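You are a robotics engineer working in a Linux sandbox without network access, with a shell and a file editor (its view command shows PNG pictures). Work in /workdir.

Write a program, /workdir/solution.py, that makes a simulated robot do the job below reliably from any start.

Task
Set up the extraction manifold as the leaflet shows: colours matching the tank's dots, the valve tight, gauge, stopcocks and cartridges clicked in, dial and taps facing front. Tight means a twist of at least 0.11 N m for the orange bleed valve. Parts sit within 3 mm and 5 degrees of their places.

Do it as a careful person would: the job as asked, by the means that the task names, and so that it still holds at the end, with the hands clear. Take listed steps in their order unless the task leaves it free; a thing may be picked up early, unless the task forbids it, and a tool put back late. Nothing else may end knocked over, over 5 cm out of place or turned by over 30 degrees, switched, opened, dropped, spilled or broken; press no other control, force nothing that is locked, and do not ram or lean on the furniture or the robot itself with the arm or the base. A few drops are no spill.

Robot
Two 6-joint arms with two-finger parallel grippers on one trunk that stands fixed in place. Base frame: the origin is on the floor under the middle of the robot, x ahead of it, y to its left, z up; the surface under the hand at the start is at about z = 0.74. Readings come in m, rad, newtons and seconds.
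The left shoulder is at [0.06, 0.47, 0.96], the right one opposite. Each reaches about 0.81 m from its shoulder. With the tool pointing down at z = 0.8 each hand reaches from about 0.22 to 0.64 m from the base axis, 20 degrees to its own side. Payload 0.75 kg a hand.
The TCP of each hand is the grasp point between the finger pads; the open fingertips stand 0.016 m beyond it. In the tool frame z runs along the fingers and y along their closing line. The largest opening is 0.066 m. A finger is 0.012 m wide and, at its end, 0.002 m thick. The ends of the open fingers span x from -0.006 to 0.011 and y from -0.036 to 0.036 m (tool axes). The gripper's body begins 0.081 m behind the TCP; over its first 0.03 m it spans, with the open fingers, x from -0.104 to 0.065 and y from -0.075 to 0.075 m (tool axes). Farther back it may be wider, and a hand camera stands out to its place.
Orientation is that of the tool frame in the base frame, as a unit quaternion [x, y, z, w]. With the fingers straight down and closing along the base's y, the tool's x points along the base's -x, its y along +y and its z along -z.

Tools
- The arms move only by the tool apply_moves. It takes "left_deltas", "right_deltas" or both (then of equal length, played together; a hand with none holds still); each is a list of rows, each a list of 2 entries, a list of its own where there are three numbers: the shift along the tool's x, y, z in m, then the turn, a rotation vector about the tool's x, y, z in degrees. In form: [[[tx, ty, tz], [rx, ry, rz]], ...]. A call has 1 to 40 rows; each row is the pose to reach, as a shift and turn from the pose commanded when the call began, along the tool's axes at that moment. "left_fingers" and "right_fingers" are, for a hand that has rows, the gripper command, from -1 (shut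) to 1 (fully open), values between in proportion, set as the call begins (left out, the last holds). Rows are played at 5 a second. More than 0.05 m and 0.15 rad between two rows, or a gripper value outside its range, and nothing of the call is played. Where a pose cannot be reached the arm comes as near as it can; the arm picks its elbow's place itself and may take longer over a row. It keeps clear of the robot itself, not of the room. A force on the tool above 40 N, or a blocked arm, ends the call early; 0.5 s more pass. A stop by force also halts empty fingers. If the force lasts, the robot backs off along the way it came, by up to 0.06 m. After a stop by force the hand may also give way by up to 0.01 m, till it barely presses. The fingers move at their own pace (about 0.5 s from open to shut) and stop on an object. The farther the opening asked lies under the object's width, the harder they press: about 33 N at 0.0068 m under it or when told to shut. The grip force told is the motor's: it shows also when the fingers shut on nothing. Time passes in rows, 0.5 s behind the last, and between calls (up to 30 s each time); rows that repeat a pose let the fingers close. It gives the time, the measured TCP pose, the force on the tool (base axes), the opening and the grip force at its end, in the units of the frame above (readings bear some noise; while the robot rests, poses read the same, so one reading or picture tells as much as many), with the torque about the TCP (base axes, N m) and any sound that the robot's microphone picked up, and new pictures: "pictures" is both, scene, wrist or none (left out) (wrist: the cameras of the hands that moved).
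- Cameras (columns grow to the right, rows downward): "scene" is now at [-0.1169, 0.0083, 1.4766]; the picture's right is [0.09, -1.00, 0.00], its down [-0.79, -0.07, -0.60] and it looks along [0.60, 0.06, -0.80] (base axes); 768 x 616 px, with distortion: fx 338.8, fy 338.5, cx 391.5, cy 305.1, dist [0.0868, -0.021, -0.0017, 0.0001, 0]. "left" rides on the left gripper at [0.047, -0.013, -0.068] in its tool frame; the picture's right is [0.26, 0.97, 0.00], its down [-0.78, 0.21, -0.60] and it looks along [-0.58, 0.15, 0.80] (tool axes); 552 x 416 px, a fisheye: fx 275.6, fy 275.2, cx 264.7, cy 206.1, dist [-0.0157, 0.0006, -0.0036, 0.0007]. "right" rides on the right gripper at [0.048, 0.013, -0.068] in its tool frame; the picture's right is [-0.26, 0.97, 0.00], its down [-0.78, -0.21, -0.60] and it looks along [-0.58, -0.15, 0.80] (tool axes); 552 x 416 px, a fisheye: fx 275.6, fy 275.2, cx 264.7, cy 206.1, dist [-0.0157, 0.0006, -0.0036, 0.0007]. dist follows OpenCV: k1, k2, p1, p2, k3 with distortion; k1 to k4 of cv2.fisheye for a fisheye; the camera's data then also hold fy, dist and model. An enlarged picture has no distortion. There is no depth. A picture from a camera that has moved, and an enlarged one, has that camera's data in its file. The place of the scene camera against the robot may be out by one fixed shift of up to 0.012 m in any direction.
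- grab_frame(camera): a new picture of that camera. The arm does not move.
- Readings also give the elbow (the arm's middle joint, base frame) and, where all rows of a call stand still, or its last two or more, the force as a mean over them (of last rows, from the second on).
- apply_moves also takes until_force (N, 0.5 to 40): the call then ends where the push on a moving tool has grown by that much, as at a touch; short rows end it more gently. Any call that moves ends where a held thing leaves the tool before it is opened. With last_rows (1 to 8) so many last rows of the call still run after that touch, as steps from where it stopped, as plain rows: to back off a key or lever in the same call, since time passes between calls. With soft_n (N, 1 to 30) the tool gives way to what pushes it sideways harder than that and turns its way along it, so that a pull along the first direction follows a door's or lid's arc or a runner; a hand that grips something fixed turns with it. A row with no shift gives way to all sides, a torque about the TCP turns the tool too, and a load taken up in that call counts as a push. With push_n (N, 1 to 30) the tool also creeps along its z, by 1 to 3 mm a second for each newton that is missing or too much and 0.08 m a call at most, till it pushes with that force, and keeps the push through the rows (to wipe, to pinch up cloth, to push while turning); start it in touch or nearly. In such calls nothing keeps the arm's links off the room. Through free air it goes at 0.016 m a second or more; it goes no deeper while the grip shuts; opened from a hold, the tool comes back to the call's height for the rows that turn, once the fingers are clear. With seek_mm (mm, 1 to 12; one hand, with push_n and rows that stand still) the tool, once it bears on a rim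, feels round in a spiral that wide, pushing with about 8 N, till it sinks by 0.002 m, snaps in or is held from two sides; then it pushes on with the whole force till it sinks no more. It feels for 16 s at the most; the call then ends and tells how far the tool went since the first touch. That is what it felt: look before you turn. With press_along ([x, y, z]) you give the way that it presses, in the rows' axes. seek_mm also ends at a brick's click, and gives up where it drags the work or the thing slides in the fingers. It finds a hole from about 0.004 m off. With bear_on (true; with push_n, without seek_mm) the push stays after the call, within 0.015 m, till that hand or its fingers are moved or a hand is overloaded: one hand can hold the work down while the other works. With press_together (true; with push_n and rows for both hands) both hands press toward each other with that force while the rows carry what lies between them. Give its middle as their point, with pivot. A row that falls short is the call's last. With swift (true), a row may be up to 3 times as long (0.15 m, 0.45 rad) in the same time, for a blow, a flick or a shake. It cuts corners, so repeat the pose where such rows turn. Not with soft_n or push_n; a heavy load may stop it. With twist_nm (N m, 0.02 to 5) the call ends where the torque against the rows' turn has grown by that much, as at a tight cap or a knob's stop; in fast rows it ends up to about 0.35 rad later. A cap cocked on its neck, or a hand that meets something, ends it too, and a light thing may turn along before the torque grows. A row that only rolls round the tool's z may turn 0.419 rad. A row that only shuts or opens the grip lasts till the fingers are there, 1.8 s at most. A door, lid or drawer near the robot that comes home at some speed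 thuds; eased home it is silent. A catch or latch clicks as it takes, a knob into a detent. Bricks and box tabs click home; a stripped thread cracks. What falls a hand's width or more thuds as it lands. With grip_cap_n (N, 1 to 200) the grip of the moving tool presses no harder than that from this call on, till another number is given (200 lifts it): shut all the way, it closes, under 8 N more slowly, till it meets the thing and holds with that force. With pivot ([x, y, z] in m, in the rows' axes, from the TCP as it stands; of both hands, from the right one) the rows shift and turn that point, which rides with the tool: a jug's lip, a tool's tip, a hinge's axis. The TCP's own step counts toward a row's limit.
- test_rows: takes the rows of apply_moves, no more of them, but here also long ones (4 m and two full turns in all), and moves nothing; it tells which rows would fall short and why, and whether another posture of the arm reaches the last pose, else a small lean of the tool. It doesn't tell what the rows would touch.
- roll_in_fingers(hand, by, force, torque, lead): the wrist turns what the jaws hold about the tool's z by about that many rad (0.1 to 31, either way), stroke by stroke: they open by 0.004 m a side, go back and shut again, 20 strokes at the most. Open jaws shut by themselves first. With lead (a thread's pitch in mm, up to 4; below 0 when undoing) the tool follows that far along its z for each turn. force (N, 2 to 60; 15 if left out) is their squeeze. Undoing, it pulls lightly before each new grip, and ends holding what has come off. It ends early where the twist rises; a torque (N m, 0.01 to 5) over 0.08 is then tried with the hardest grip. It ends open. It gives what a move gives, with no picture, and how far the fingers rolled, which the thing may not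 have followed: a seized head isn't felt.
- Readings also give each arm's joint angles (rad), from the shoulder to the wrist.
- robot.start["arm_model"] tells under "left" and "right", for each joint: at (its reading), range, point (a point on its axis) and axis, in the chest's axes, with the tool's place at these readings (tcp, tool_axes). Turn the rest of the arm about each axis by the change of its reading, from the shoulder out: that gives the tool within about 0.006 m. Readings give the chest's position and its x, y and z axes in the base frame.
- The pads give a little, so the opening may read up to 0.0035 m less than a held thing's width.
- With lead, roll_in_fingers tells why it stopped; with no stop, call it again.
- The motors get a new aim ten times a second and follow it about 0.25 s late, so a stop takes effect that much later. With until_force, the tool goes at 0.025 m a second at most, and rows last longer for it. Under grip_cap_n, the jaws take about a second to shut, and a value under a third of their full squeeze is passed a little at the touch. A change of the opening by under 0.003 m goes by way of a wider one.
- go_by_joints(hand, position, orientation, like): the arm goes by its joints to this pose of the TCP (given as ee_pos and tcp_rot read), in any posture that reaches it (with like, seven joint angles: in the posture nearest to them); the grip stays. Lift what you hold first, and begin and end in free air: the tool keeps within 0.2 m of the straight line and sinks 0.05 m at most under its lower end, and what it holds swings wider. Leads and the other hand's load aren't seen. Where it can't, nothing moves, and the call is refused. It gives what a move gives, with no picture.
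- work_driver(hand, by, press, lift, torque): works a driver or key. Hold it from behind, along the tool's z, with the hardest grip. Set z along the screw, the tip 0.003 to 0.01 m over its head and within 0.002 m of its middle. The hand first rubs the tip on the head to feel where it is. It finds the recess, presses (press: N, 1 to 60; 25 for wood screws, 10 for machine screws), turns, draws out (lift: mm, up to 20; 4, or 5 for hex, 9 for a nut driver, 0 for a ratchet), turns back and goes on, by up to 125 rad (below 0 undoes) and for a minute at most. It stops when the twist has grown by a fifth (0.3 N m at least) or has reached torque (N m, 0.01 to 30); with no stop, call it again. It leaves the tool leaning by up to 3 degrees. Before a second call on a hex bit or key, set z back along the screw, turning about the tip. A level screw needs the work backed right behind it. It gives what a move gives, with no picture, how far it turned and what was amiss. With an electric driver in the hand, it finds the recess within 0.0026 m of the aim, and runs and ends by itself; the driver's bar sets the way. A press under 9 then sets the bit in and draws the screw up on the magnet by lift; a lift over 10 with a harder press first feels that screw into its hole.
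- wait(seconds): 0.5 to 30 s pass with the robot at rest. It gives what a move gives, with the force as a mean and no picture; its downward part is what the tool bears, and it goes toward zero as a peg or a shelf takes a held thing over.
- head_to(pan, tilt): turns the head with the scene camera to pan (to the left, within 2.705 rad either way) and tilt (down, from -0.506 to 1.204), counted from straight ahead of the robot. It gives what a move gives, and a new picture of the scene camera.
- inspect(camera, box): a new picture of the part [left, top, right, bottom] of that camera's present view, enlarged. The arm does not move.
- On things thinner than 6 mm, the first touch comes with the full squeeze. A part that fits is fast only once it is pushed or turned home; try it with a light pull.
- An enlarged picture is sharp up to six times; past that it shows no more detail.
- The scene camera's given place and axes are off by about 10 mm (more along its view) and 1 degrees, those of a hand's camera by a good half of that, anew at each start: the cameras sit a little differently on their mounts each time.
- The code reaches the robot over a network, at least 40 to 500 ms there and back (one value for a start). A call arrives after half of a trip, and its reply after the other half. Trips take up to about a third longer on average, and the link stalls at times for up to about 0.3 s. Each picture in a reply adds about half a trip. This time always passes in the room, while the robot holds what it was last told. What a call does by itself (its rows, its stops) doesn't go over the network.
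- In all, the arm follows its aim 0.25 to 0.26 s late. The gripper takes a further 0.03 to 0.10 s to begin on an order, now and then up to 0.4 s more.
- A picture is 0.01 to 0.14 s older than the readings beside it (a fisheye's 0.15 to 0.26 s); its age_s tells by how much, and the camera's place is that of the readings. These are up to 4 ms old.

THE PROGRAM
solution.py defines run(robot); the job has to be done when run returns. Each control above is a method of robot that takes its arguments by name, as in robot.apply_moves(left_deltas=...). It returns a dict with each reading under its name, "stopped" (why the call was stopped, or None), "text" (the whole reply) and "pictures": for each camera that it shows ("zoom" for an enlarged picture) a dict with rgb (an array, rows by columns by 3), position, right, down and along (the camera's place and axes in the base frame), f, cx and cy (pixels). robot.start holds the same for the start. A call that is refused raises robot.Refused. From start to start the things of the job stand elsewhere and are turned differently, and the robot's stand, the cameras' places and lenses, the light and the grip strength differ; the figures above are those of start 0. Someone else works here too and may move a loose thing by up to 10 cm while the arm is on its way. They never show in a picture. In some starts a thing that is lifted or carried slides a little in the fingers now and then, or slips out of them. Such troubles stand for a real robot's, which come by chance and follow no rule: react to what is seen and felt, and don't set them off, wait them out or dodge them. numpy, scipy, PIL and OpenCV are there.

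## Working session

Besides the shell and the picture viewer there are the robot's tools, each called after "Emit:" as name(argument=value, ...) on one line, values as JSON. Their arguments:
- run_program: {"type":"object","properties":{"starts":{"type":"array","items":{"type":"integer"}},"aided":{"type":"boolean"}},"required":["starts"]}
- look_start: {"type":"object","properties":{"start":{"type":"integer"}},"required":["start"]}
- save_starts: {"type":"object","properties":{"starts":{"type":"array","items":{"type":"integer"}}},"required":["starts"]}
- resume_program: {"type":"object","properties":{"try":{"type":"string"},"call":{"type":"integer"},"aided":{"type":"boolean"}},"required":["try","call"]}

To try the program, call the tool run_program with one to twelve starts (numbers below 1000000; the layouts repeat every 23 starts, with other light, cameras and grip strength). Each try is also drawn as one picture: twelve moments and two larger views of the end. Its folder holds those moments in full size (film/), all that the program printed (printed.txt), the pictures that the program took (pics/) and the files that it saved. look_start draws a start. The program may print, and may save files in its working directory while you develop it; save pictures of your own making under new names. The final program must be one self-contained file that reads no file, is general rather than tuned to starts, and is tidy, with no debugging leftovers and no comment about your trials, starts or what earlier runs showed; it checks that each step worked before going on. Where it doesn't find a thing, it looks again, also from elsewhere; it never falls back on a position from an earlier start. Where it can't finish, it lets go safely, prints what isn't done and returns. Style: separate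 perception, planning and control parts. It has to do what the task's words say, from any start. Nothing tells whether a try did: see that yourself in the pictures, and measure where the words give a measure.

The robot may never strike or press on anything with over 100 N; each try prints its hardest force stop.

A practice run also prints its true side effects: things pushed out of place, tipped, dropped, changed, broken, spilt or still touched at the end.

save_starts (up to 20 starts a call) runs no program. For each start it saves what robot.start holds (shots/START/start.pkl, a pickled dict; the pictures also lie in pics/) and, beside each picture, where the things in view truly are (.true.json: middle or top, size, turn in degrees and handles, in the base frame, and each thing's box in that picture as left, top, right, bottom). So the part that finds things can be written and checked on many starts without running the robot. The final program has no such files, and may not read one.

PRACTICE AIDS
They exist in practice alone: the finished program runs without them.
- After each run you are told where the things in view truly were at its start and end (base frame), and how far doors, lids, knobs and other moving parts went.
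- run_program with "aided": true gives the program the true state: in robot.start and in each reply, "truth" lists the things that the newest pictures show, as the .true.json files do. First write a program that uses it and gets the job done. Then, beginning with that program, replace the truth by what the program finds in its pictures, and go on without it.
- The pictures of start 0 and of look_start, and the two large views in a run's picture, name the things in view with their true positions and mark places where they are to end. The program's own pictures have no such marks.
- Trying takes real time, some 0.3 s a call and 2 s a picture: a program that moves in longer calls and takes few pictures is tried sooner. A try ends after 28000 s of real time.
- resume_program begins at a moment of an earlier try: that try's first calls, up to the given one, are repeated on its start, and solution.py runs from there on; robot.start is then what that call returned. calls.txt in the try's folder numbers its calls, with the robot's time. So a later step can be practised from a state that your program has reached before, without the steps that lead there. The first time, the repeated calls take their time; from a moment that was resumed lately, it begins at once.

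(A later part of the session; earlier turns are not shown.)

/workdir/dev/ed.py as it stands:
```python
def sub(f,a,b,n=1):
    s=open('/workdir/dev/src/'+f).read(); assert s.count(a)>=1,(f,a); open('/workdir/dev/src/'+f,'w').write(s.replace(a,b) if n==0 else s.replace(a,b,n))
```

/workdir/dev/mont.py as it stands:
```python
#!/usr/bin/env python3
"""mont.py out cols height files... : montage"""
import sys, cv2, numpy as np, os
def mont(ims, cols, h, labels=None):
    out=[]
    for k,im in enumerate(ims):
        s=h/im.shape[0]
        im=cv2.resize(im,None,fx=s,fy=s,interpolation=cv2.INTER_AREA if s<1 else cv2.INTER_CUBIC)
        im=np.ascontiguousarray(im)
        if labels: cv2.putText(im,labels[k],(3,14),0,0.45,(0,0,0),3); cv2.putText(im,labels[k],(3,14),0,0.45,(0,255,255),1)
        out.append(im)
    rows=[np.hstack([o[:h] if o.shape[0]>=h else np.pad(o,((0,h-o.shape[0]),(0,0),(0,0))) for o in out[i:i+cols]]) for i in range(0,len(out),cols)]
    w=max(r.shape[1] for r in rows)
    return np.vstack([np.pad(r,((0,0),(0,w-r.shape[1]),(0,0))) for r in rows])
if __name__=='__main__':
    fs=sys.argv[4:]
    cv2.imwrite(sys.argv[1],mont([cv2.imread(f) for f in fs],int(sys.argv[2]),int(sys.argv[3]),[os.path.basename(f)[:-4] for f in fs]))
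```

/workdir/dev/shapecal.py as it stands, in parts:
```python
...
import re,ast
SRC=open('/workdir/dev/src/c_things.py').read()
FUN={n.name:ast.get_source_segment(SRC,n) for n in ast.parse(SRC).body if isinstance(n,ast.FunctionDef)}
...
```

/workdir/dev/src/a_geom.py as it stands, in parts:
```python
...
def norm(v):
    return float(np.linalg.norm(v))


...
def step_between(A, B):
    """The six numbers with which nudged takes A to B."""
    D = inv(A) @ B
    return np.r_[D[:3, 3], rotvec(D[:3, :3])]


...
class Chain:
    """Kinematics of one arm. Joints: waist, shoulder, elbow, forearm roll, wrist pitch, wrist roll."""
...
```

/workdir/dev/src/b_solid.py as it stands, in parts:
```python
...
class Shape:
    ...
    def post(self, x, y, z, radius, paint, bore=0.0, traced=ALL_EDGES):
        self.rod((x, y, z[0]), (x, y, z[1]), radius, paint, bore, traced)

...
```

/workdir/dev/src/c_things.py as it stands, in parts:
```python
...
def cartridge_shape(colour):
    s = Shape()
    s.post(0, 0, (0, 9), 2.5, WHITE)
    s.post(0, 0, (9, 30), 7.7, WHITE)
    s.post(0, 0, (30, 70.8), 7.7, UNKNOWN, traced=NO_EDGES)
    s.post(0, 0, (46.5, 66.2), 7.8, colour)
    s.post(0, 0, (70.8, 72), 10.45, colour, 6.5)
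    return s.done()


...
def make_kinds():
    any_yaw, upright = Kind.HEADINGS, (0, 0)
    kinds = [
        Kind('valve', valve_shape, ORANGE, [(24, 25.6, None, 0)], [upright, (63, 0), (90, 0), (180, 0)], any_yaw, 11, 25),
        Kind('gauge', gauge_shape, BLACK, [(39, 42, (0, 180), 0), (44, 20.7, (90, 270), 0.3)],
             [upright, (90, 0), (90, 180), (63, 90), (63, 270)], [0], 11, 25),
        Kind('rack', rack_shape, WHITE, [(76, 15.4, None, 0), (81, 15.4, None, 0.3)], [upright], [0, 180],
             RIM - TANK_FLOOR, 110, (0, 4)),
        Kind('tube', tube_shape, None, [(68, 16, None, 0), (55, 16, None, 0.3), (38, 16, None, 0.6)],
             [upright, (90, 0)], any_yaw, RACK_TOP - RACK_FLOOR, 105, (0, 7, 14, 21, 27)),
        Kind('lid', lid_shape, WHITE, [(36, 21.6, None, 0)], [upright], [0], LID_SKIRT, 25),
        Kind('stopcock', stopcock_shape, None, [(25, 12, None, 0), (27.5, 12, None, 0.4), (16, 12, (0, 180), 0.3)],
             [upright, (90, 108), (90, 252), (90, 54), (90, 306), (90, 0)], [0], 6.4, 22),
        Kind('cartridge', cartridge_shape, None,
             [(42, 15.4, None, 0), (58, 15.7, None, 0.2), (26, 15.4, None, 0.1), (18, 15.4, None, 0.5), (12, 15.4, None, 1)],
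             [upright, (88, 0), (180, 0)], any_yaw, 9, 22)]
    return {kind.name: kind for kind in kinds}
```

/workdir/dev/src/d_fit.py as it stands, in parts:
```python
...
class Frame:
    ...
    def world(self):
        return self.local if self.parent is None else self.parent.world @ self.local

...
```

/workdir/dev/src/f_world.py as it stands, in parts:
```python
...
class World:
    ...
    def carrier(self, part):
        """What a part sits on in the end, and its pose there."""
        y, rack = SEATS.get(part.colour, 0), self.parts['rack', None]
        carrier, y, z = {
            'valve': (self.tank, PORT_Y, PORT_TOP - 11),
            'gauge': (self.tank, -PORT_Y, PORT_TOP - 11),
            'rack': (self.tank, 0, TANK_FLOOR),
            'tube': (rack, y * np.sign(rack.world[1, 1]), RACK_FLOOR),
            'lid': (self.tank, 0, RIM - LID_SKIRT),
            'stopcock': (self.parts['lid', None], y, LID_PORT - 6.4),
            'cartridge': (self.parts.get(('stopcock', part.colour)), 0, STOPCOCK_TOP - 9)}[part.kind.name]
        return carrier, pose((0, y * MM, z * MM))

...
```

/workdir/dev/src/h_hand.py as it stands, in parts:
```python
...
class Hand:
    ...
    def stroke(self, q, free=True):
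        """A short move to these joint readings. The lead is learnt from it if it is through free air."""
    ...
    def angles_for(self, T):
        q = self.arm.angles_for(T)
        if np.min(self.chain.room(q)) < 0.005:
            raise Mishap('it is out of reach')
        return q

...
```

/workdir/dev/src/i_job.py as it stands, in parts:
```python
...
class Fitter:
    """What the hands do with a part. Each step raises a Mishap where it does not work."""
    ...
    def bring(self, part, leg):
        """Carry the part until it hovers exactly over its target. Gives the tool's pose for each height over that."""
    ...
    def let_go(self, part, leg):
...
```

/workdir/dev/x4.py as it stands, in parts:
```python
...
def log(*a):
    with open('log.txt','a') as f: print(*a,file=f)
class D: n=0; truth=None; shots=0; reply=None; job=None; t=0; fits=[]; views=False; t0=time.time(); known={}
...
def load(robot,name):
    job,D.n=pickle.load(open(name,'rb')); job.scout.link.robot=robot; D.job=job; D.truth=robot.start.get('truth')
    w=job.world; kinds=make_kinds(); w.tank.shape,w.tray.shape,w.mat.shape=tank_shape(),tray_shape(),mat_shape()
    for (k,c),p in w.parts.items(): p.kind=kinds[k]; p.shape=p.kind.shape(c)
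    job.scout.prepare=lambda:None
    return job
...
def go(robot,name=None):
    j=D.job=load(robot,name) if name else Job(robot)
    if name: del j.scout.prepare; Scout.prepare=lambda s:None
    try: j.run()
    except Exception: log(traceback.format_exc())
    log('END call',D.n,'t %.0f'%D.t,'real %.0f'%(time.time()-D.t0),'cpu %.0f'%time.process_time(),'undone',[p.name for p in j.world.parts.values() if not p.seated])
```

```bash
cd /workdir; cat dev/src/d_fit.py
```

```text
# ======================================================================================
# Perception: fitting shapes to pictures
# ======================================================================================


def ramp(value, low, high):
    return np.clip((value - low) / (high - low), 0, 1)


def paint_scores(rgb):
    """How much each pixel (0 to 1) looks like each paint; the paint is the last index."""
    hsv = cv2.cvtColor(np.ascontiguousarray(rgb, np.float32), cv2.COLOR_RGB2HSV)
    hue, sat, val = hsv[..., 0], hsv[..., 1], hsv[..., 2]

    def hue_near(middle, sure, possible):
        return ramp(np.abs((hue - middle + 180) % 360 - 180), possible, sure)

    lit = ramp(val, 0.10, 0.18)
    out = np.empty(hue.shape + PAINTS.shape, np.float32)
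    out[..., UNKNOWN] = out[..., HOLE] = out[..., GLASS] = 1
    out[..., RED] = hue_near(356, 11, 19) * ramp(sat, 0.3, 0.5) * lit
    out[..., ORANGE] = hue_near(21, 8, 15) * ramp(sat, 0.35, 0.55) * lit
    out[..., LIT_ORANGE] = hue_near(21, 10, 17) * ramp(sat, 0.15, 0.3) * lit
    out[..., YELLOW] = hue_near(46, 9, 16) * ramp(sat, 0.3, 0.5) * lit
    out[..., BRASS] = hue_near(42, 13, 22) * ramp(sat, 0.3, 0.5) * ramp(val, 0.06, 0.14)
    out[..., GREEN] = hue_near(135, 20, 33) * ramp(sat, 0.25, 0.45) * lit
    out[..., BLUE] = hue_near(225, 10, 17) * ramp(sat, 0.25, 0.55) * lit
    out[..., WHITE] = ramp(sat, 0.32, 0.2) * ramp(val, 0.35, 0.6)
    out[..., BLACK] = out[..., ROBOT] = ramp(val, 0.42, 0.24) * ramp(sat * val, 0.14, 0.07)
    out[..., GREY] = ramp(sat, 0.32, 0.2) * ramp(val, 0.68, 0.55) * ramp(val, 0.08, 0.16)
    out[..., MINT] = np.maximum(hue_near(140, 40, 65) * ramp(sat, 0.4, 0.28), ramp(sat, 0.2, 0.1)) * ramp(val, 0.35, 0.5)
    out[..., TABLE] = hue_near(209, 14, 25) * ramp(sat, 0.12, 0.22) * ramp(sat, 0.68, 0.55)
    return out


def spread(shift, turn):
    """A pose's covariance from the deviations of its shift (mm) and its turn (degrees), each one number or three."""
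    return np.diag(np.r_[np.broadcast_to(shift, 3) * MM, np.broadcast_to(turn, 3) * DEG] ** 2)


class Frame:
    """A pose that rides on a parent. A thing is a frame with a shape."""

    def __init__(self, local=None, parent=None, shape=None):
        self.state = np.eye(4) if local is None else local.copy()
        self.parent, self.shape = parent, shape

    @property
    def local(self):
        return self.state

    @property
    def world(self):
        return self.local if self.parent is None else self.parent.world @ self.local

    def line(self):
        """This frame and all that it rides on."""
        return [self] + (self.parent.line() if self.parent else [])

    def rides_on(self, other):
        return other in self.line()

    def nudge(self, step):
        self.state = nudged(self.state, step)

    def gain(self):
        """The frame's shift and turn, in its own axes, for each number of a nudge."""
        return np.eye(6)


class Joints(Frame):
    """The tool's pose by an arm's joint readings. What is unsure here are the readings' offsets."""

    def __init__(self, chain, parent):
        super().__init__(parent=parent)
        self.chain, self.state, self.angles, self._known = chain, np.zeros(6), np.zeros(6), (None, None)

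    @property
    def local(self):
        q = self.angles + self.state
        if not np.array_equal(q, self._known[0]):
            self._known = q, self.chain.forward(q)
        return self._known[1]

    def nudge(self, step):
        self.state = self.state + step

    def gain(self):
        return np.kron(np.eye(2), self.local[:3, :3].T) @ self.chain.jacobian(self.angles + self.state)


class Belief:
    """How unsure the frames are, all together: one covariance with six rows for each."""

    def __init__(self):
        self.frames, self.cov = [], np.zeros((0, 0))

    def rows(self, frames):
        return np.array([6 * self.frames.index(f) + k for f in frames for k in range(6)], int)

    def doubt(self, frame, cov, keep=1.0):
        """Keep this share of what is known of the frame's error, and add a new one."""
        if frame not in self.frames:
            self.frames.append(frame)
            self.cov = np.pad(self.cov, (0, 6))
        rows = self.rows([frame])
        self.cov[rows] *= keep
        self.cov[:, rows] *= keep
        self.cov[np.ix_(rows, rows)] += cov

    def _sway(self, carrier, place):
        """How a place that rides on the carrier moves, in its own axes, with each of the unsure numbers."""
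        out = np.zeros((6, len(self.cov)))
        for frame in carrier.line() if carrier else []:
            if frame in self.frames:
                out[:, self.rows([frame])] = carry(frame.world, place) @ frame.gain()
        return out

    def between(self, frame, other, place):
        """The covariance of a place on the frame as seen from the other frame."""
        sway = self._sway(frame, place) - self._sway(other, place)
        return sway @ self.cov @ sway.T

    def attach(self, frame, parent):
        """Let the frame ride on another parent from now on, without moving it."""
        place = frame.world
        change = np.eye(len(self.cov))
        change[self.rows([frame])] = self._sway(frame, place) - self._sway(parent, place)
        self.cov = change @ self.cov @ change.T
        frame.state, frame.parent = (inv(parent.world) @ place if parent else place), parent

    def learn(self, frames, step, cov):
        """These frames were nudged by the step and are now as sure as cov says; let the others follow."""
        rows = self.rows(frames)
        before = self.cov[np.ix_(rows, rows)]
        gain = np.linalg.solve(before, self.cov[rows]).T
        for frame, follow in zip(self.frames, (gain @ step).reshape(-1, 6)):
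            if frame not in frames:
                frame.nudge(follow)
        self.cov = self.cov - gain @ (before - cov) @ gain.T
        self.cov = (self.cov + self.cov.T) / 2

    def observe(self, frame, other, place, wanted, noise):
        """Learn that a place on the frame lies as wanted, seen from the other frame, within the noise."""
        sway = self._sway(frame, place) - self._sway(other, place)
        gain = self.cov @ sway.T @ np.linalg.inv(sway @ self.cov @ sway.T + noise)
        for each, step in zip(self.frames, (gain @ step_between(place, wanted)).reshape(-1, 6)):
            each.nudge(step)
        self.cov = self.cov - gain @ sway @ self.cov
        self.cov = (self.cov + self.cov.T) / 2


class View:
    """An enlarged picture (these have no distortion) and the frame of the camera that took it."""

    TABLE_COLOUR = np.array([0.44, 0.53, 0.62])

    def __init__(self, picture, camera, balance=1.0):
        self.image = (picture['rgb'] * (balance / 255)).astype(np.float32)
        self.f, self.centre = picture['f'], np.array([picture['cx'], picture['cy']]) - 0.5
        self.size = np.array(self.image.shape[1::-1])
        self.camera = camera
        self._blurred, self._scores = {}, {}

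    def crop(self, points, margin):
        """Keep only what lies within the margin round the points."""
        pixels = self.project(points)
        pad = 20 + self.f * margin / np.linalg.norm(points - self.camera.world[:3, 3], axis=1).min()
        low = np.clip(pixels.min(0) - pad, 0, self.size - 16).astype(int)
        high = np.clip(pixels.max(0) + pad, low + 16, self.size).astype(int)
        self.image, self.centre, self.size = self.image[low[1]:high[1], low[0]:high[0]].copy(), self.centre - low, high - low
        return self

    def project(self, points):
        p = apply(inv(self.camera.world), points)
        return self.centre + self.f * p[..., :2] / np.maximum(p[..., 2:], 1e-6)

    def rays(self, pixels):
        p = (np.asarray(pixels, float) - self.centre) / self.f
        return unit(np.concatenate([p, np.ones(p.shape[:-1] + (1,))], -1)) @ self.camera.world[:3, :3].T

    def at_height(self, pixels, z):
        eye, rays = self.camera.world[:3, 3], self.rays(pixels)
        return eye + rays * (z - eye[2]) / rays[..., 2:]

    def holds(self, pixels, margin=0):
        return ((pixels >= margin) & (pixels <= self.size - 1 - margin)).all(-1)

    def colours(self, pixels, blur):
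        blur = round(blur * 2) / 2
        if blur not in self._blurred:
            self._blurred[blur] = cv2.GaussianBlur(self.image, (0, 0), max(blur, 0.6))
        if pixels is None:
            return self._blurred[blur]
        return cv2.remap(self._blurred[blur], pixels.astype(np.float32), None, cv2.INTER_LINEAR,
                         borderMode=cv2.BORDER_REPLICATE)

    def balance(self, things):
        """The gain for each channel that gives the table its known colour."""
        pixels = np.mgrid[:self.size[0]:8, :self.size[1]:8].reshape(2, -1).T
        x, y, _ = self.at_height(pixels, TABLE_TOP).T
        pixels = pixels[(self.cast(things, pixels)[1] == TABLE) & (x > 0.3) & (x < 0.8) & (np.abs(y) < 0.5)]
        rgb = self.image[pixels[:, 1], pixels[:, 0]]
        if len(rgb) < 200:
            return np.ones(3)
        blueness = rgb[:, 2] - rgb[:, 0]
        return np.clip(self.TABLE_COLOUR / np.median(rgb[blueness >= np.median(blueness)], axis=0), 0.6, 1.6)

    def paints_within(self, radius):
        """Coarse maps of where each paint is near, followed by maps of where something else is near."""
        cell = max(1, round(radius / 2))
        fine = max(1, min(cell, 2))
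        if fine not in self._scores:
            self._scores[fine] = paint_scores(cv2.resize(self.colours(None, 0.6), None, fx=1 / fine, fy=1 / fine,
                                                         interpolation=cv2.INTER_AREA))
        scores = np.dstack([self._scores[fine], 1 - self._scores[fine]])
        scores = cv2.dilate(scores, np.ones((math.ceil(cell / fine),) * 2, np.uint8))
        scores = cv2.resize(scores, None, fx=fine / cell, fy=fine / cell, interpolation=cv2.INTER_NEAREST_EXACT)
        scores = cv2.GaussianBlur(cv2.dilate(scores, np.ones((3, 3), np.uint8)), (3, 3), 0)
        return cell, np.pad(scores, ((1, 1), (1, 1), (0, 0)), constant_values=0.2)

    def cast(self, things, pixels):
        """Distance, paint and index of the thing that each pixel should show."""
        eye, rays = self.camera.world[:3, 3], self.rays(pixels)
        depth, paint, owner = np.full(len(rays), np.inf), np.full(len(rays), UNKNOWN), np.full(len(rays), -1)
        for k, thing in enumerate(things):
            T = inv(thing.world)
            own_eye, own_rays = apply(T, eye), rays @ T[:3, :3].T
            way = thing.shape.middle - own_eye
            near = np.flatnonzero(way @ way - np.maximum(own_rays @ way, 0) ** 2 < thing.shape.reach ** 2)
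            if len(near):
                t, p = thing.shape.cast(own_eye, own_rays[near])
                front = t < depth[near]
                near = near[front]
                depth[near], paint[near], owner[near] = t[front], p[front], k
        return depth, paint, owner


class Edges:
    """The edge points of some things that a view should show, with the paints at their two sides."""

    def __init__(self, view, targets, things, spacing=9):
        self.view, self.targets = view, targets
        C = view.camera.world
        eye = C[:3, 3]
        found = []
        for k, thing in enumerate(targets):
            T = thing.world
            own, along = thing.shape.outline(apply(inv(T), eye), spacing / view.f)
            found.append(np.column_stack([own, apply(T, own), along @ T[:3, :3].T, np.full(len(own), k)]))
        found = np.vstack(found)
        index = np.flatnonzero(((found[:, 3:6] - eye) @ C[:3, 2] > 0.02) & view.holds(view.project(found[:, 3:6]), 4))
        own, points, along, owner = np.hsplit(found[index], [3, 6, 9])
        pixels = view.project(points)
        normals = unit(view.project(points + along * 1e-5) - pixels)[:, ::-1] * [1, -1]
        distance = np.linalg.norm(points - eye, axis=1)
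        gap = np.clip(0.35 * MM * view.f / distance, 1.5, 4)[:, None]
        depth, paint, _ = view.cast(things, np.vstack([pixels, pixels + gap * normals, pixels - gap * normals]))
        depth, paint = depth.reshape(3, -1), paint.reshape(3, -1)
        clear = (depth[0] > distance - 0.4 * MM) & (depth[1:].min(0) > distance - 2 * MM - 6 * gap[:, 0] * distance / view.f)
        keep = clear & (paint[1] != paint[2]) & ~np.isin(paint[1:], VAGUE).all(0)
        self.index, self.own, self.owner = index[keep], own[keep], owner[keep, 0].astype(int)
        self.points, self.pixels, self.normals = points[keep], pixels[keep], normals[keep]
        self.paints, self.scale = paint[1:, keep], view.f / distance[keep]

    def __len__(self):
        return len(self.points)

    def search(self, reach):
        """Look along the normals, so many pixels far, for the three likeliest edges at each point."""
        step = max(0.7, reach / 14)
        side = max(2, round(2.1 / step))
        n = math.ceil(reach / step) + side
        line = self.pixels[:, None] + self.normals[:, None] * (np.arange(-n, n + 1) * step)[None, :, None]
        across = self.normals[:, None, ::-1] * [1.5, -1.5]
        rgb = sum(self.view.colours(line + s * across, 0.6 * step) for s in (-1, 0, 1)) / 3
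        change = np.linalg.norm(rgb[:, 2:] - rgb[:, :-2], axis=2)
        level = rgb[:, 1:-1].max(2)
        scores, rows = paint_scores(rgb), np.arange(len(self))
        first, second = scores[rows, :, self.paints[0]], scores[rows, :, self.paints[1]]
        vague = np.isin(self.paints, VAGUE)[..., None]
        first, second = np.where(vague[0], 1 - 0.8 * second, first), np.where(vague[1], 1 - 0.8 * first, second)
        before, here, after = (change[:, side - 1 + k:change.shape[1] - side + 1 + k] for k in (-1, 0, 1))
        worth = (ramp(here / (0.15 + level[:, side - 1:level.shape[1] - side + 1]), 0.02, 0.2)
                 * (0.03 + first[:, 2 * side:]) * (0.15 + second[:, :-2 * side])
                 * (here > before) * (here >= after) * self.view.holds(line[:, side:-side], 2))
        worth = worth * np.sqrt(here / (here.max(1, keepdims=True) + 1e-6))
        best = np.argsort(-worth, axis=1)[:, :3]
        before, here, after, self.worth = (np.take_along_axis(v, best, 1) for v in (before, here, after, worth))
        fine = np.clip(0.5 * (before - after) / np.minimum(before - 2 * here + after, -1e-9), -0.5, 0.5)
        self.offsets = (best - (n - side) + fine) * step

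    def likeness(self, places, radius):
        """For each set of places of the points: how many find their two paints within the radius."""
        cell, maps = self.view.paints_within(radius)
        vague = np.isin(self.paints, VAGUE)
        wanted = np.where(vague, self.paints[::-1] + len(PAINTS), self.paints)
        found = 1
        for side, sign in enumerate((1, -1)):
            at = ((places + sign * 0.8 * radius * self.normals + 0.5) / cell + 1).astype(np.int32)
            found = found * maps[np.clip(at[..., 1], 0, maps.shape[0] - 1), np.clip(at[..., 0], 0, maps.shape[1] - 1), wanted[side]]
        return found.sum(-1)

    def slopes(self, frames, way=None):
        """How far each point moves along its normal (or another way in the picture) for a step of each frame."""
        C = self.view.camera.world
        p = apply(inv(C), self.points)
        way = self.normals if way is None else np.broadcast_to(way, self.normals.shape)
        pull = np.column_stack([way, -(way * p[:, :2]).sum(1) / p[:, 2]])
        pull = (pull * self.view.f / p[:, 2:]) @ C[:3, :3].T
        columns = []
        for frame in frames:
            T = frame.world
            sign = np.array([t.rides_on(frame) for t in self.targets], float)[self.owner] - self.view.camera.rides_on(frame)
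            own = pull @ T[:3, :3]
            columns.append(sign[:, None] * np.hstack([own, np.cross(apply(inv(T), self.points), own)]) @ frame.gain())
        return np.hstack(columns)


class Fit:
    """Moves the unsure frames until the shapes' edges lie on the edges in the pictures. Ends with keep or undo.

    A sighting is a view and the things to trace in it; any of the things given besides may hide them.
    """

    ALIKE = 5.0

    def __init__(self, belief, sightings, things):
        self.belief, self.sightings, self.things = belief, sightings, things
        carriers = {f for view, targets in sightings for end in [view.camera] + targets for f in end.line()}
        self.frames = [f for f in belief.frames if f in carriers]
        self.before = self.after = [f.state for f in self.frames]
        rows = belief.rows(self.frames)
        self.cov = belief.cov[np.ix_(rows, rows)]
        self.prior = self.info = np.linalg.inv(self.cov)
        self.step, self.edges = np.zeros(len(rows)), []

    def _trace(self, spacing):
        return [e for e in (Edges(view, targets, self.things, spacing) for view, targets in self.sightings) if len(e) > 3]

    def _nudge(self, step):
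        self.step = self.step + step
        for frame, own in zip(self.frames, step.reshape(-1, 6)):
            frame.nudge(own)
        self.after = [f.state for f in self.frames]

    def hunt(self, tries=1000):
        """A rough search through all that the belief allows, for when the edges may be far off."""
        edges = self._trace(14)
        if not edges:
            return self
        root = np.linalg.cholesky(self.cov)
        slopes = [np.stack([e.slopes(self.frames, way) for way in np.eye(2)], 1) @ root for e in edges]
        flat = np.concatenate(slopes).reshape(-1, len(root))
        sizes, ways = np.linalg.eigh(flat.T @ flat / len(flat))
        ways = ways[:, sizes > min(0.25, 0.5 * sizes[-1])]
        slopes = [s @ ways for s in slopes]
        ranges = [math.sqrt(np.median((s ** 2).sum((1, 2)))) for s in slopes]
        rng, best, width = np.random.default_rng(0), np.zeros((1, ways.shape[1])), 1.0
        while width * max(ranges) > 5:
            draws = best[rng.integers(len(best), size=tries)] + width * rng.normal(size=(tries, best.shape[1]))
            draws = np.vstack([best, draws])
            score = -0.0015 * len(flat) * (draws ** 2).sum(1)
            for e, s, r in zip(edges, slopes, ranges):
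                places = e.pixels + (draws @ s.reshape(-1, best.shape[1]).T).reshape(len(draws), -1, 2)
                score = score + e.likeness(places, max(3.0, 0.3 * width * r))
            best = draws[np.argsort(-score)[:12]]
            width, tries = width * 0.55, 400
        self._nudge(root @ ways @ best[0])
        return self

    def run(self, reaches=(14, 9, 5, 4)):
        """One round for each reach: how many pixels an edge may lie from where it is expected."""
        for reach in reaches:
            self.edges = self._trace(9)
            if self.edges:
                self._round(reach)
        return self

    def _round(self, reach):
        for e in self.edges:
            e.search(reach)
        J = np.vstack([e.slopes(self.frames) for e in self.edges])
        offsets, worth, scale = (np.concatenate([getattr(e, n) for e in self.edges]) for n in ('offsets', 'worth', 'scale'))
        noise = np.hypot(max(0.45, reach / 20), 0.1 * MM * scale)
        step = np.zeros(len(self.step))
        for share in (0.6, 0.4, 0.25, 0.15, 0.1, 0.05, 0, 0):
            width = np.hypot(share * reach, 1.5 * noise)
            near = worth * np.exp(-0.5 * ((offsets - (J @ step)[:, None]) / width[:, None]) ** 2)
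            total = near.sum(1)
            weight = total / (total + 0.12) / (self.ALIKE * (noise ** 2 + (0.2 * share * reach) ** 2))
            aim = (near * offsets).sum(1) / (total + 1e-12)
            self.info = self.prior + J.T @ (J * weight[:, None])
            step = np.linalg.solve(self.info, J.T @ (weight * aim) - self.prior @ self.step)
        self._nudge(step)
        for e, t in zip(self.edges, np.split(total, np.cumsum([len(e) for e in self.edges])[:-1])):
            e.matched = t > 0.12

    def support(self, thing):
        """The share of the thing's expected edge points that were found, and how many were expected."""
        found = [e.matched[e.owner == e.targets.index(thing)] for e in self.edges if thing in e.targets]
        found = np.concatenate(found) if found else np.zeros(0)
        return float(found.sum() / max(len(found), 1)), len(found)

    def surprise(self):
        """By how many deviations the frames had to move."""
        return math.sqrt(self.step @ self.prior @ self.step)

    def keep(self):
        for frame, state in zip(self.frames, self.after):
            frame.state = state
        self.belief.learn(self.frames, self.step, np.linalg.inv(self.info))

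    def undo(self):
        for frame, state in zip(self.frames, self.before):
            frame.state = state
```

```bash
cd /workdir/runs/033_start11; python ../../dev/mont.py /tmp/m.jpg 4 480 v213* v214* v217* v218* v221* v222* v223* v224*
```

```text
(no output)
```

View /tmp/m.jpg

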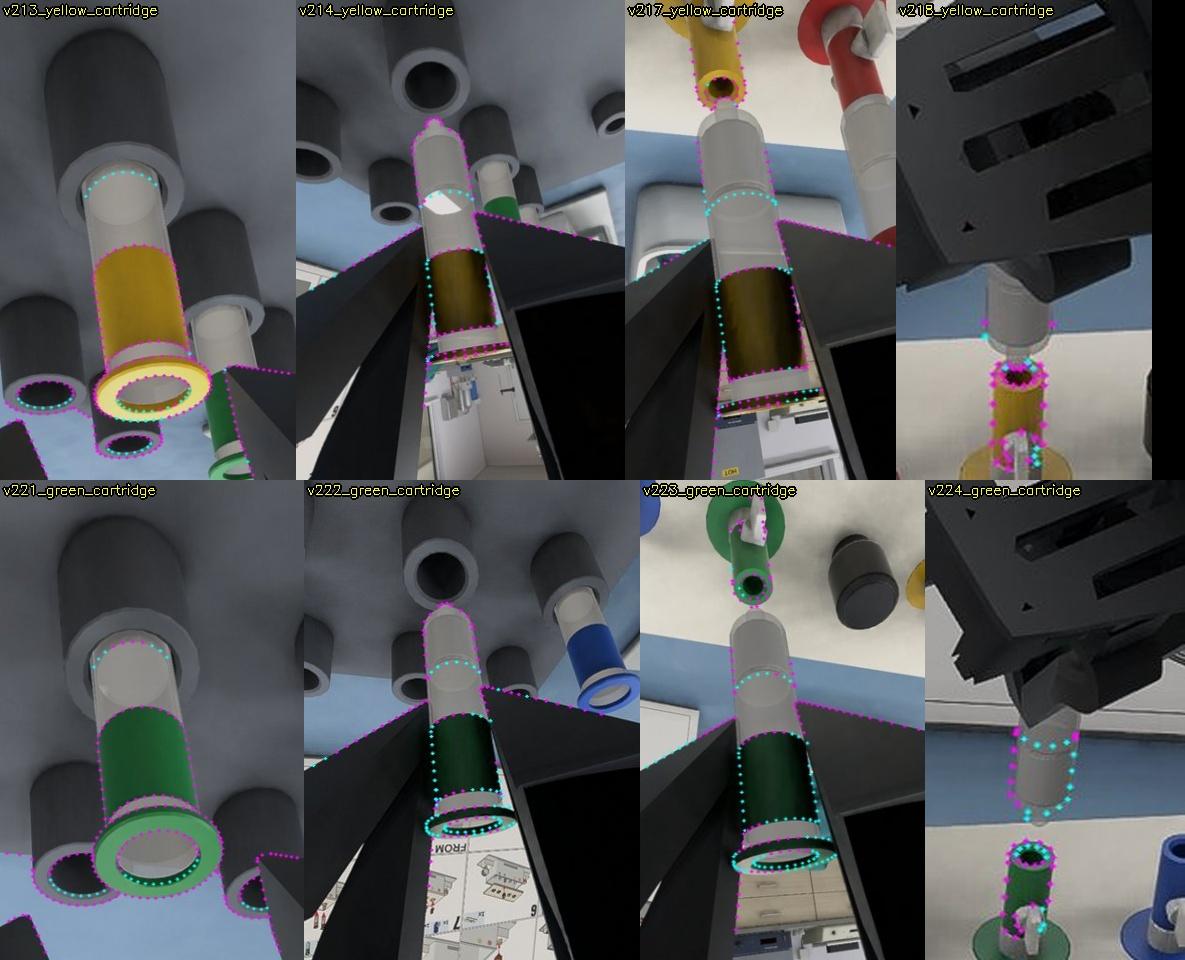

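```bash
cd /workdir; sed -n 1,75p dev/src/b_solid.py; cat dev/src/e1_arm.py | sed -n 1,72p; cat dev/ed.py; cat runs/033_start11/dumps.txt | tail -9; tail -3 runs/033_start11/calls.txt
```

```text
# ======================================================================================
# Shapes
# ======================================================================================

PAINTS = np.arange(16)
UNKNOWN, RED, YELLOW, GREEN, BLUE, ORANGE, LIT_ORANGE, BRASS, WHITE, BLACK, GREY, MINT, TABLE, HOLE, GLASS, ROBOT = PAINTS.tolist()
COLOURS = {RED: 'red', YELLOW: 'yellow', GREEN: 'green', BLUE: 'blue'}
VAGUE = (UNKNOWN, HOLE)
NO_EDGES, TOP_EDGES, ALL_EDGES = range(3)


class Shape:
    """Six-sided blocks and round rods in a thing's own frame. They are entered in mm; glass is solid but unseen."""

    FACES = [(0, 1, 3, 2), (4, 6, 7, 5), (0, 4, 5, 1), (2, 3, 7, 6), (0, 2, 6, 4), (1, 5, 7, 3)]
    EDGES = [(i, i | b) for i in range(8) for b in (1, 2, 4) if not i & b]

    def __init__(self):
        self.blocks, self.rods = [], []

    def block(self, corners, paint, traced=ALL_EDGES):
        """Corners in the order of a box's: z changes fastest, then y, then x."""
        self.blocks.append((np.array(corners, float) * MM, paint, NO_EDGES if paint == GLASS else traced))

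    def box(self, x, y, z, paint, traced=ALL_EDGES):
        self.block(list(itertools.product(sorted(x), sorted(y), sorted(z))), paint, traced)

    def rod(self, a, b, radius, paint, bore=0.0, traced=ALL_EDGES):
        self.rods.append((np.array(a, float) * MM, np.array(b, float) * MM, radius * MM, bore * MM, paint,
                          NO_EDGES if paint == GLASS else traced))

    def post(self, x, y, z, radius, paint, bore=0.0, traced=ALL_EDGES):
        self.rod((x, y, z[0]), (x, y, z[1]), radius, paint, bore, traced)

    def done(self):
        self.corners = corners = np.array([b[0] for b in self.blocks]).reshape(-1, 8, 3)
        quads = corners[:, self.FACES]
        normals = unit(np.cross(quads[:, :, 2] - quads[:, :, 0], quads[:, :, 3] - quads[:, :, 1]))
        outward = np.sign(np.einsum('kfi,kfi->kf', normals, quads.mean(2) - corners.mean(1)[:, None]))
        self.normals = normals * outward[..., None]
        self.offsets = np.einsum('kfi,kfi->kf', self.normals, quads.mean(2))
        self.lines = np.array([c[list(edge)] for c, _, traced in self.blocks for edge in self.EDGES
                               if traced == ALL_EDGES or (traced == TOP_EDGES and edge[0] & 1)]).reshape(-1, 2, 3)
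        self.base, self.top = (np.array([r[i] for r in self.rods]).reshape(-1, 3) for i in (0, 1))
        self.radius, self.bore, self.traced = (np.array([r[i] for r in self.rods], float) for i in (2, 3, 5))
        self.length = np.linalg.norm(self.top - self.base, axis=1)
        self.axis = unit(self.top - self.base)
        self.paints = np.array([b[1] for b in self.blocks] + [r[4] for r in self.rods])
        self.traceable = len(self.lines) > 0 or (self.traced > NO_EDGES).any()
        self.hull = self.skin(1.0)
        self.low, self.high = self.hull.min(0), self.hull.max(0)
        self.middle = (self.low + self.high) / 2
        self.reach = np.linalg.norm(self.hull - self.middle, axis=1).max()
        return self

    def skin(self, spacing):
        """Points all over the solids' faces, at most the spacing apart."""
        def shares(length):
            return np.linspace(0, 1, math.ceil(length / spacing) + 1)

        points = []
        for corners in self.corners:
            steps = [shares(max(norm(corners[i | b] - corners[i]) for i in range(8) if not i & b)) for b in (4, 2, 1)]
            grid = np.stack(np.meshgrid(*steps, indexing='ij'), -1).reshape(-1, 3)
            grid = grid[((grid == 0) | (grid == 1)).any(1)]
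            points.append(np.einsum('na,nb,nc,abci->ni', *np.stack([1 - grid.T, grid.T], -1), corners.reshape(2, 2, 2, 3)))
        for base, top, radius in zip(self.base, self.top, self.radius):
            turns = np.linspace(0, 2 * math.pi, max(12, math.ceil(2 * math.pi * radius / spacing)), endpoint=False)
            ring = radius * np.column_stack([np.cos(turns), np.sin(turns)]) @ frame_along(top - base)[:, :2].T
            points += [base + (top - base) * s + ring for s in shares(norm(top - base))] + [[base, top]]
        return np.vstack(points)

    def heart(self, paint):
        """The middle of the solids that have this paint."""


# ======================================================================================
# Perception: what is where
# ======================================================================================

SIDES = {'left': 1, 'right': -1}


def camera_pose(picture):
    axes = np.column_stack([picture['right'], picture['down'], picture['along']])
    return pose(picture['position'], Rotation.from_matrix(axes).as_matrix())


def tool_pose(reply, side):
    return pose(reply[f'{side}_ee_pos'], Rotation.from_quat(reply[f'{side}_tcp_rot']).as_matrix())


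class Arm:
    """Where an arm truly is: its readings, their offsets, and a slack that changes as it moves."""

    SLACK = spread(0.8, 0.22)
    JITTER = spread(0.1, 0.04)

    def __init__(self, side, start, belief):
        self.side, self.belief = side, belief
        self.chain = Chain(start['arm_model'][side], np.array(start['chest position']))
        self.base = Frame()
        self.joints = Joints(self.chain, self.base)
        self.tool = Frame(parent=self.joints, shape=palm_shape(SIDES[side]))
        self.camera = Frame(inv(tool_pose(start, side)) @ camera_pose(start['pictures'][side]), self.tool)
        self.fingers = [Frame(parent=self.tool, shape=finger_shape(k)) for k in (-1, 1)]
        self.limbs = [Frame(parent=self.base, shape=limb_shape(300)) for _ in range(2)]
        self.body = self.fingers + [self.tool] + self.limbs
        belief.doubt(self.base, spread(3, 0.1))
        belief.doubt(self.joints, np.diag(np.array([1.0, 1.0, 1.3, 2.2, 2.2, 2.2]) * DEG) ** 2)
        belief.doubt(self.tool, self.SLACK)
        belief.doubt(self.camera, spread((3.5, 3.5, 6), 0.6))
        self.width = WIDEST
        self.read(start)

    @property
    def angles(self):
        return self.joints.angles

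    def read(self, reply):
        q = np.array(reply[f'{self.side}_joint angles'])[Chain.USED]
        reading = tool_pose(reply, self.side)
        for _ in range(2):
            T = self.chain.forward(q)
            weights = np.r_[[1 / (0.1 * MM)] * 3, [1 / (0.04 * DEG)] * 3]
            miss = np.r_[reading[:3, 3] - T[:3, 3], rotvec(reading[:3, :3] @ T[:3, :3].T)] * weights
            J = self.chain.jacobian(q) * weights[:, None]
            q = q + np.linalg.solve(J.T @ J + np.eye(6) / (0.1 * DEG) ** 2, J.T @ miss)
        travel = norm((q - self.angles) * [1, 1, 1, 0.5, 0.7, 0.3])
        if travel > 3e-4:
            keep = math.exp(-travel / 0.8)
            self.tool.state = nudged(np.eye(4), keep * step_between(np.eye(4), self.tool.state))
            self.belief.doubt(self.tool, (1 - keep ** 2) * self.SLACK + self.JITTER, keep)
        self.joints.angles, self.width = q, reply[f'{self.side}_gripper_width']
        for k, finger in zip((-1, 1), self.fingers):
            finger.state = pose((0, k * self.width / 2, 0))
        points = self.chain.links(q + self.joints.state)[0]
        for limb, a, b in zip(self.limbs, points[1:], points[2:]):
            limb.state = pose(a, frame_along(b - a))

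    def angles_for(self, T):
        """The joint readings at which the tool truly has this pose (or each of a stack of poses)."""
        return self.chain.inverse(inv(self.base.world) @ T @ inv(self.tool.local)) - self.joints.state

    def pose_at(self, q):
        return self.base.world @ self.chain.forward(q + self.joints.state) @ self.tool.local
def sub(f,a,b,n=1):
    s=open('/workdir/dev/src/'+f).read(); assert s.count(a)>=1,(f,a); open('/workdir/dev/src/'+f,'w').write(s.replace(a,b) if n==0 else s.replace(a,b,n))
lid.pkl 612
red_stopcock.pkl 678
green_stopcock.pkl 705
yellow_stopcock.pkl 727
blue_stopcock.pkl 755
red_cartridge.pkl 781
yellow_cartridge.pkl 809
green_cartridge.pkl 833
blue_cartridge.pkl 869
893 1754.6 s inspect
894 1756.7 s go_by_joints
895 1760.2 s apply_moves
```

```bash
cd /workdir; cat > /tmp/e.py <<'EOF'
from ed import sub
sub('c_things.py',"""    s.post(0, 0, (0, 9), 2.5, WHITE)
    s.post(0, 0, (9, 30), 7.7, WHITE)
    s.post(0, 0, (30, 70.8), 7.7, UNKNOWN, traced=NO_EDGES)
""","""    s.post(0, 0, (0, 9), 2.5, WHITE)
    s.post(0, 0, (9, 46.5), 7.7, WHITE)
    s.post(0, 0, (46.5, 70.8), 7.7, UNKNOWN, traced=NO_EDGES)
""") if 0 else None
sub('c_things.py',"[upright, (88, 0), (180, 0)], any_yaw, 9, 22)","[upright, (88, 0), (180, 0)], any_yaw, 7, 22)")
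sub('f_world.py',"STOPCOCK_TOP - 9)","STOPCOCK_TOP - 7)")
EOF
PYTHONPATH=dev python /tmp/e.py
cat >> dev/x4.py <<'EOF'
def auto(robot,*runs):
    """Resume with the dump whose arms stand as the robot's do."""
    import glob
    for r in runs:
        for f in glob.glob('/workdir/runs/%s/dumps.txt'%r):
            d=f[:-9]; times={l.split()[0]:float(l.split()[1]) for l in open(d+'calls.txt') if l[:1].isdigit()}
            for l in open(f):
                name,n=l.split()
                if abs(times.get(n,-99)-robot.start['t'])<6:
                    j,_=pickle.load(open(d+name,'rb'))
                    if all(norm(a.angles-np.array(robot.start[h+'_joint angles'])[Chain.USED])<0.02 for h,a in j.world.arms.items()):
                        log('RESUME',d,name,n); return go(robot,d+name)
    log('no dump for',robot.start['t'])
def truths(*words):
    return ' | '.join('%s z%.0f y%.0f t%.0f'%(t['name'].replace('extraction ','')[:10],t['centre'][2]*1000,t['yaw'],t['tilt']) for t in D.truth or [] if any(w in t['name'] for w in words) and t['centre'][2]>0.85)
EOF
cat > solution.py <<'EOF'
import sys; sys.path.insert(0,'/workdir/dev')
from x4 import *
old=Fitter.place
def place(s,part,leg):
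    if not leg.final: return old(s,part,leg)
    hand=s.hands[leg.side]; a=hand.arm
    tool_at=s.bring(part,leg); F0=np.array(D.reply.get(leg.side+'_ft_force',[0,0,0]))
    def say(tag,r):
        d=step_between(tool_at(0)@part.local,part.world); log('   ',tag,'tip',(d[:3]/MM).round(1),'tool',((a.tool.world-tool_at(0))[:3,3]/MM).round(1),'rot',(d[3:]/DEG).round(1),'F',r[leg.side+'_ft_force'],re.findall('heard: (.*)',r['text']))
    for aim in (6,3.5,1.5,0,-1.5,-3,-4.5,-6,-7.5):
        r=hand.stroke(hand.angles_for(tool_at(aim*MM)),free=False); say(aim,r)
        if 'snap' in r['text']: part.fast=True; break
    s.let_go(part,leg); log('   ',truths('stopcock','cartridge'))
Fitter.place=place
def run(robot):
    D.views=True; auto(robot,'033_*')
EOF
```

```text
(no output)
```

Emit:
resume_program(try="033_start11", call=781, aided=true)

```text
start 11: the program ran to its end; ended at 1575 s after 0 calls; force stops 1, the hardest at 40 N; side effects: none; picture: runs/034_start11/film.png
truly, at the start (base frame, m): white tube rack middle [0.422, 0.288, 0.794], turned -116.0 degrees; cream manifold lid middle [0.682, 0.266, 0.77], turned -68.0 degrees; red collection tube middle [0.646, -0.449, 0.787], turned -90.0 degrees; yellow collection tube middle [0.645, -0.341, 0.787], turned -90.0 degrees; green collection tube middle [0.646, -0.503, 0.787], turned -90.0 degrees; blue collection tube middle [0.646, -0.395, 0.787], turned -90.0 degrees; red stopcock middle [0.467, -0.396, 0.766], turned -90.0 degrees; red extraction cartridge middle [0.586, -0.504, 0.786], turned -90.0 degrees; yellow stopcock middle [0.467, -0.504, 0.766], turned -90.0 degrees; yellow extraction cartridge middle [0.586, -0.45, 0.786], turned -90.0 degrees; green stopcock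 middle [0.466, -0.342, 0.766], turned -90.0 degrees; green extraction cartridge middle [0.586, -0.396, 0.786], turned -90.0 degrees; blue stopcock middle [0.467, -0.45, 0.766], turned -90.0 degrees; blue extraction cartridge middle [0.585, -0.342, 0.786], turned -90.0 degrees; vacuum gauge middle [0.527, -0.477, 0.78], turned -90.0 degrees; orange bleed valve middle [0.546, -0.378, 0.765], turned 95.0 degrees
truly, at the end (base frame, m): white tube rack middle [0.591, -0.112, 0.798], turned -92.0 degrees; cream manifold lid middle [0.571, -0.08, 0.874], turned 8.0 degrees; red collection tube middle [0.587, -0.044, 0.802], turned -51.0 degrees; green collection tube middle [0.604, -0.148, 0.818], turned -58.0 degrees; blue collection tube middle [0.589, -0.195, 0.796], turned -125.0 degrees; red stopcock middle [0.562, -0.012, 0.8], turned 88.0 degrees; red extraction cartridge middle [0.588, -0.505, 0.786], turned -90.0 degrees; yellow stopcock middle [0.572, -0.035, 0.873], turned -35.0 degrees; yellow extraction cartridge middle [0.587, -0.45, 0.786], turned -89.0 degrees; green stopcock middle [0.587, -0.109, 0.879], turned -59.0 degrees; green extraction cartridge middle [0.586, -0.396, 0.786], turned -89.0 degrees; blue stopcock middle [0.556, -0.159, 0.776], turned -128.0 degrees; blue extraction cartridge middle [0.586, -0.343, 0.786], turned -89.0 degrees; vacuum gauge middle [0.492, -0.203, 0.75], turned -120.0 degrees; orange bleed valve middle [0.65, 0.136, 0.755], turned -138.0 degrees; glass vacuum tank middle [0.588, -0.109, 0.796], turned -92.0 degrees
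```

Emit:
resume_program(try="033_start0", call=673, aided=true)

```text
start 0: the program ran to its end; ended at 1428 s after 118 calls; force stops 0; side effects: none; picture: runs/035_start0/film.png
truly, at the start (base frame, m): white tube rack middle [0.387, 0.41, 0.794], turned -91.0 degrees; cream manifold lid middle [0.624, 0.205, 0.764], turned -85.0 degrees; red collection tube middle [0.551, -0.299, 0.787], turned -94.0 degrees; yellow collection tube middle [0.558, -0.192, 0.787], turned -94.0 degrees; green collection tube middle [0.547, -0.353, 0.787], turned -94.0 degrees; blue collection tube middle [0.554, -0.245, 0.787], turned -94.0 degrees; red stopcock middle [0.376, -0.234, 0.766], turned -94.0 degrees; red extraction cartridge middle [0.487, -0.349, 0.786], turned -94.0 degrees; yellow stopcock middle [0.369, -0.342, 0.766], turned -94.0 degrees; yellow extraction cartridge middle [0.491, -0.295, 0.786], turned -94.0 degrees; green stopcock middle [0.379, -0.18, 0.766], turned -94.0 degrees; green extraction cartridge middle [0.494, -0.242, 0.786], turned -94.0 degrees; blue stopcock middle [0.394, -0.292, 0.765], turned 147.0 degrees; blue extraction cartridge middle [0.515, -0.201, 0.759], turned -57.0 degrees; vacuum gauge middle [0.43, -0.319, 0.78], turned -94.0 degrees; orange bleed valve middle [0.437, -0.211, 0.765], turned -94.0 degrees
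truly, at the end (base frame, m): white tube rack middle [0.487, 0.059, 0.798], turned -90.0 degrees; cream manifold lid middle [0.485, 0.062, 0.868], turned -90.0 degrees; red collection tube middle [0.487, 0.141, 0.795], turned -77.0 degrees; yellow collection tube middle [0.488, 0.099, 0.795], turned -34.0 degrees; green collection tube middle [0.487, 0.018, 0.795], turned -49.0 degrees; blue collection tube middle [0.488, -0.024, 0.795], turned -19.0 degrees; red stopcock middle [0.481, 0.144, 0.878], turned -88.0 degrees; red extraction cartridge middle [0.485, 0.144, 0.923], turned -138.0 degrees; yellow stopcock middle [0.481, 0.103, 0.878], turned -85.0 degrees; yellow extraction cartridge middle [0.485, 0.103, 0.923], turned -167.0 degrees; green stopcock middle [0.482, 0.021, 0.878], turned -93.0 degrees; green extraction cartridge middle [0.486, 0.021, 0.923], turned -111.0 degrees; blue stopcock middle [0.482, -0.02, 0.878], turned -84.0 degrees; blue extraction cartridge middle [0.486, -0.02, 0.923], turned 116.0 degrees; vacuum gauge middle [0.485, -0.097, 0.811], turned -90.0 degrees; orange bleed valve middle [0.484, 0.219, 0.796], turned -49.0 degrees
The manifold is set up.
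```

```bash
cd /workdir; dev/lg 035 | grep -v '^ v[0-9]' | cut -c1-230
```

```text
== /workdir/runs/035_start0
RESUME /workdir/runs/033_start0/ red_cartridge.pkl 673
PLAN call 673 red cartridge right final h 43 lean 60 pick 60@-255 put 60@60 gap 7.0 0.1s
 call 692 go_by_joints ['heard: pop']
 hover call 693 [-0.1 -0.2 9.5 0. 0.2 -0.1] inhand [-0.2 1.1 1.4 0.9 0.4 0. ] w 14.1 calls 11
 6 tip [-0.2 -0.2 5.1] tool [-0.2 -0.1 5.1] rot [-0.1 0.1 -0. ] F [-6.5, -7.8, 2.4] []
 3.5 tip [0.7 0.1 5.1] tool [0.3 -0.3 5.1] rot [0.1 -0.3 0.1] F [6.4, 6.1, 0.4] []
 1.5 tip [-1.1 -0.2 2.4] tool [-0.7 0.4 2.4] rot [0. 0.3 0.1] F [3.5, 3.2, 5.3] []
 call 697 go_by_joints ['heard: snap']
 0 tip [-0.3 -0.1 0.8] tool [-0.1 0.1 0.8] rot [-0. 0.2 0.1] F [-13.4, -16.5, 1.2] ['snap']
 red stopco z878 y-88 t0 | red cartri z923 y-138 t0 | yellow sto z879 y-85 t0 | green stop z879 y-93 t0 | blue stopc z879 y-84 t0
SEATED call 701 t 1263 real 1621 red cartridge misfit 0.7 0.4 0.4 0.0 [0.484, 0.143, 0.923] -138.0 0
PLAN call 701 yellow cartridge right final h 42 lean 50 pick 50@-240 put 50@46 gap 7.0 0.1s
 hover call 723 [-0.4 -0.3 9.3 -0.1 -0.1 -0.2] inhand [0.2 -0.3 0.9 -1.1 -0.8 0. ] w 14.2 calls 15
 call 724 go_by_joints ['heard: pop']
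 6 tip [-0.4 -0. 5.4] tool [-0.2 0.2 5.3] rot [0.1 0.1 0.3] F [10.6, 15.3, 0.9] ['pop']
 3.5 tip [0.7 0.9 3.7] tool [1. -0.6 3.7] rot [0.1 0.1 -0.3] F [-4.7, -10.0, 2.3] []
 1.5 tip [0.5 0.6 1.4] tool [0.7 -0.4 1.4] rot [0. -0. -0.1] F [2.1, 4.4, 6.7] []
 0 tip [0.4 0.4 1.2] tool [0.6 -0.4 1.2] rot [-0.1 0.1 -0.1] F [-0.3, -1.0, -0.6] []
 call 728 go_by_joints ['heard: snap']
 -1.5 tip [0.1 0.2 0.2] tool [0.1 -0. 0.2] rot [0.2 0. -0.1] F [2.3, 2.5, 7.9] ['snap']
 red stopco z878 y-88 t0 | red cartri z923 y-138 t0 | yellow sto z878 y-85 t0 | yellow car z923 y-167 t0 | green stop z879 y-93 t0 | blue stopc z879 y-84 t0
SEATED call 732 t 1301 real 1674 yellow cartridge misfit 0.4 -0.3 1.0 0.0 [0.485, 0.103, 0.923] -167.0 0
PLAN call 732 green cartridge right final h 42 lean 30 pick 30@60 put 30@43 gap 7.0 0.6s
 hover call 748 [0.1 -0.1 10.3 0. -0.1 0.1] inhand [-0.7 -1.2 -1.6 -1.4 0.8 0.1] w 14.0 calls 9
 6 tip [-0.1 -0.2 6.1] tool [-0.1 -0.1 6.1] rot [-0. -0.1 0.2] F [2.3, 2.7, 5.2] []
 3.5 tip [0.1 -0.2 2.7] tool [0.1 -0.3 2.7] rot [0.1 0.1 -0.1] F [9.7, 11.6, 3.4] []
 1.5 tip [0.2 -0.5 0.6] tool [0.1 -0.4 0.6] rot [-0.1 0.1 -0.1] F [-10.0, -13.4, -1.4] []
 0 tip [0.6 -0.1 -0.1] tool [0.4 -0.2 -0.1] rot [-0. -0.2 -0. ] F [8.5, 8.9, 3.1] []
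 -1.5 tip [0.5 -0.2 -0.1] tool [0.3 -0.2 -0.1] rot [-0. -0.2 -0. ] F [4.4, 5.0, 0.6] []
 -3 tip [0.6 0.1 0.1] tool [0.4 -0. 0. ] rot [0. -0.2 -0. ] F [8.4, 10.6, 6.0] []
 call 755 go_by_joints ['heard: snap, pop']
 -4.5 tip [0.1 0.7 -1.1] tool [0.1 0.4 -1.1] rot [0.3 -0.2 -0.1] F [-6.8, -7.0, 6.3] ['snap, pop']
 red stopco z878 y-88 t0 | red cartri z923 y-138 t0 | yellow sto z878 y-85 t0 | yellow car z923 y-167 t0 | green stop z878 y-93 t0 | green cart z923 y-111 t0 | blue stopc z879 y-84 t0
SEATED call 759 t 1334 real 1722 green cartridge misfit 1.1 -2.5 2.4 0.0 [0.486, 0.021, 0.923] -111.0 0
PLAN call 759 blue cartridge right final h 18 lean 90 pick 16@-149 put 90@0 gap 7.0 5.1s
PLAN call 761 blue cartridge right final h 19 lean 75 pick 20@-148 put 75@-255 gap 2.5 19.8s
PLAN call 763 blue cartridge right final h 18 lean 90 pick 15@-148 put 90@0 gap 7.0 20.4s
 hover call 781 [-0.3 -0.3 9.6 0.1 0.2 0.1] inhand [-0.9 0.3 1.6 0.6 0.4 0.1] w 13.9 calls 11
 6 tip [0. 0. 5.2] tool [0.1 0. 5.3] rot [0.1 0.2 0.1] F [-5.3, -12.6, 4.4] []
 3.5 tip [-0.1 -0.2 3.1] tool [0. -0.1 3.1] rot [-0.1 0.1 -0.1] F [-2.5, -4.1, 4.7] []
 1.5 tip [-0.2 -0.5 1.6] tool [-0.1 -0.4 1.6] rot [-0.3 -0. 0. ] F [-3.4, -10.1, 6.4] []
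 0 tip [0.2 -0.2 1.7] tool [0.2 -0. 1.7] rot [-0.2 -0.1 -0.1] F [-6.5, -14.2, 5.9] []
 call 786 go_by_joints ['heard: snap, pop']
 -1.5 tip [-0.1 0.1 0.4] tool [-0.2 0.1 0.4] rot [-0.1 -0.1 -0. ] F [-5.0, -10.6, 8.1] ['snap, pop']
 red stopco z878 y-88 t0 | red cartri z923 y-138 t0 | yellow sto z878 y-85 t0 | yellow car z923 y-167 t0 | green stop z878 y-93 t0 | green cart z923 y-111 t0 | blue stopc z878 y-84 t0 | blue cartr z92
SEATED call 790 t 1422 real 1850 blue cartridge misfit 0.6 0.6 0.3 0.0 [0.486, -0.02, 0.923] 116.0 0
END call 791 t 1428 real 1853 cpu 773 undone []
```

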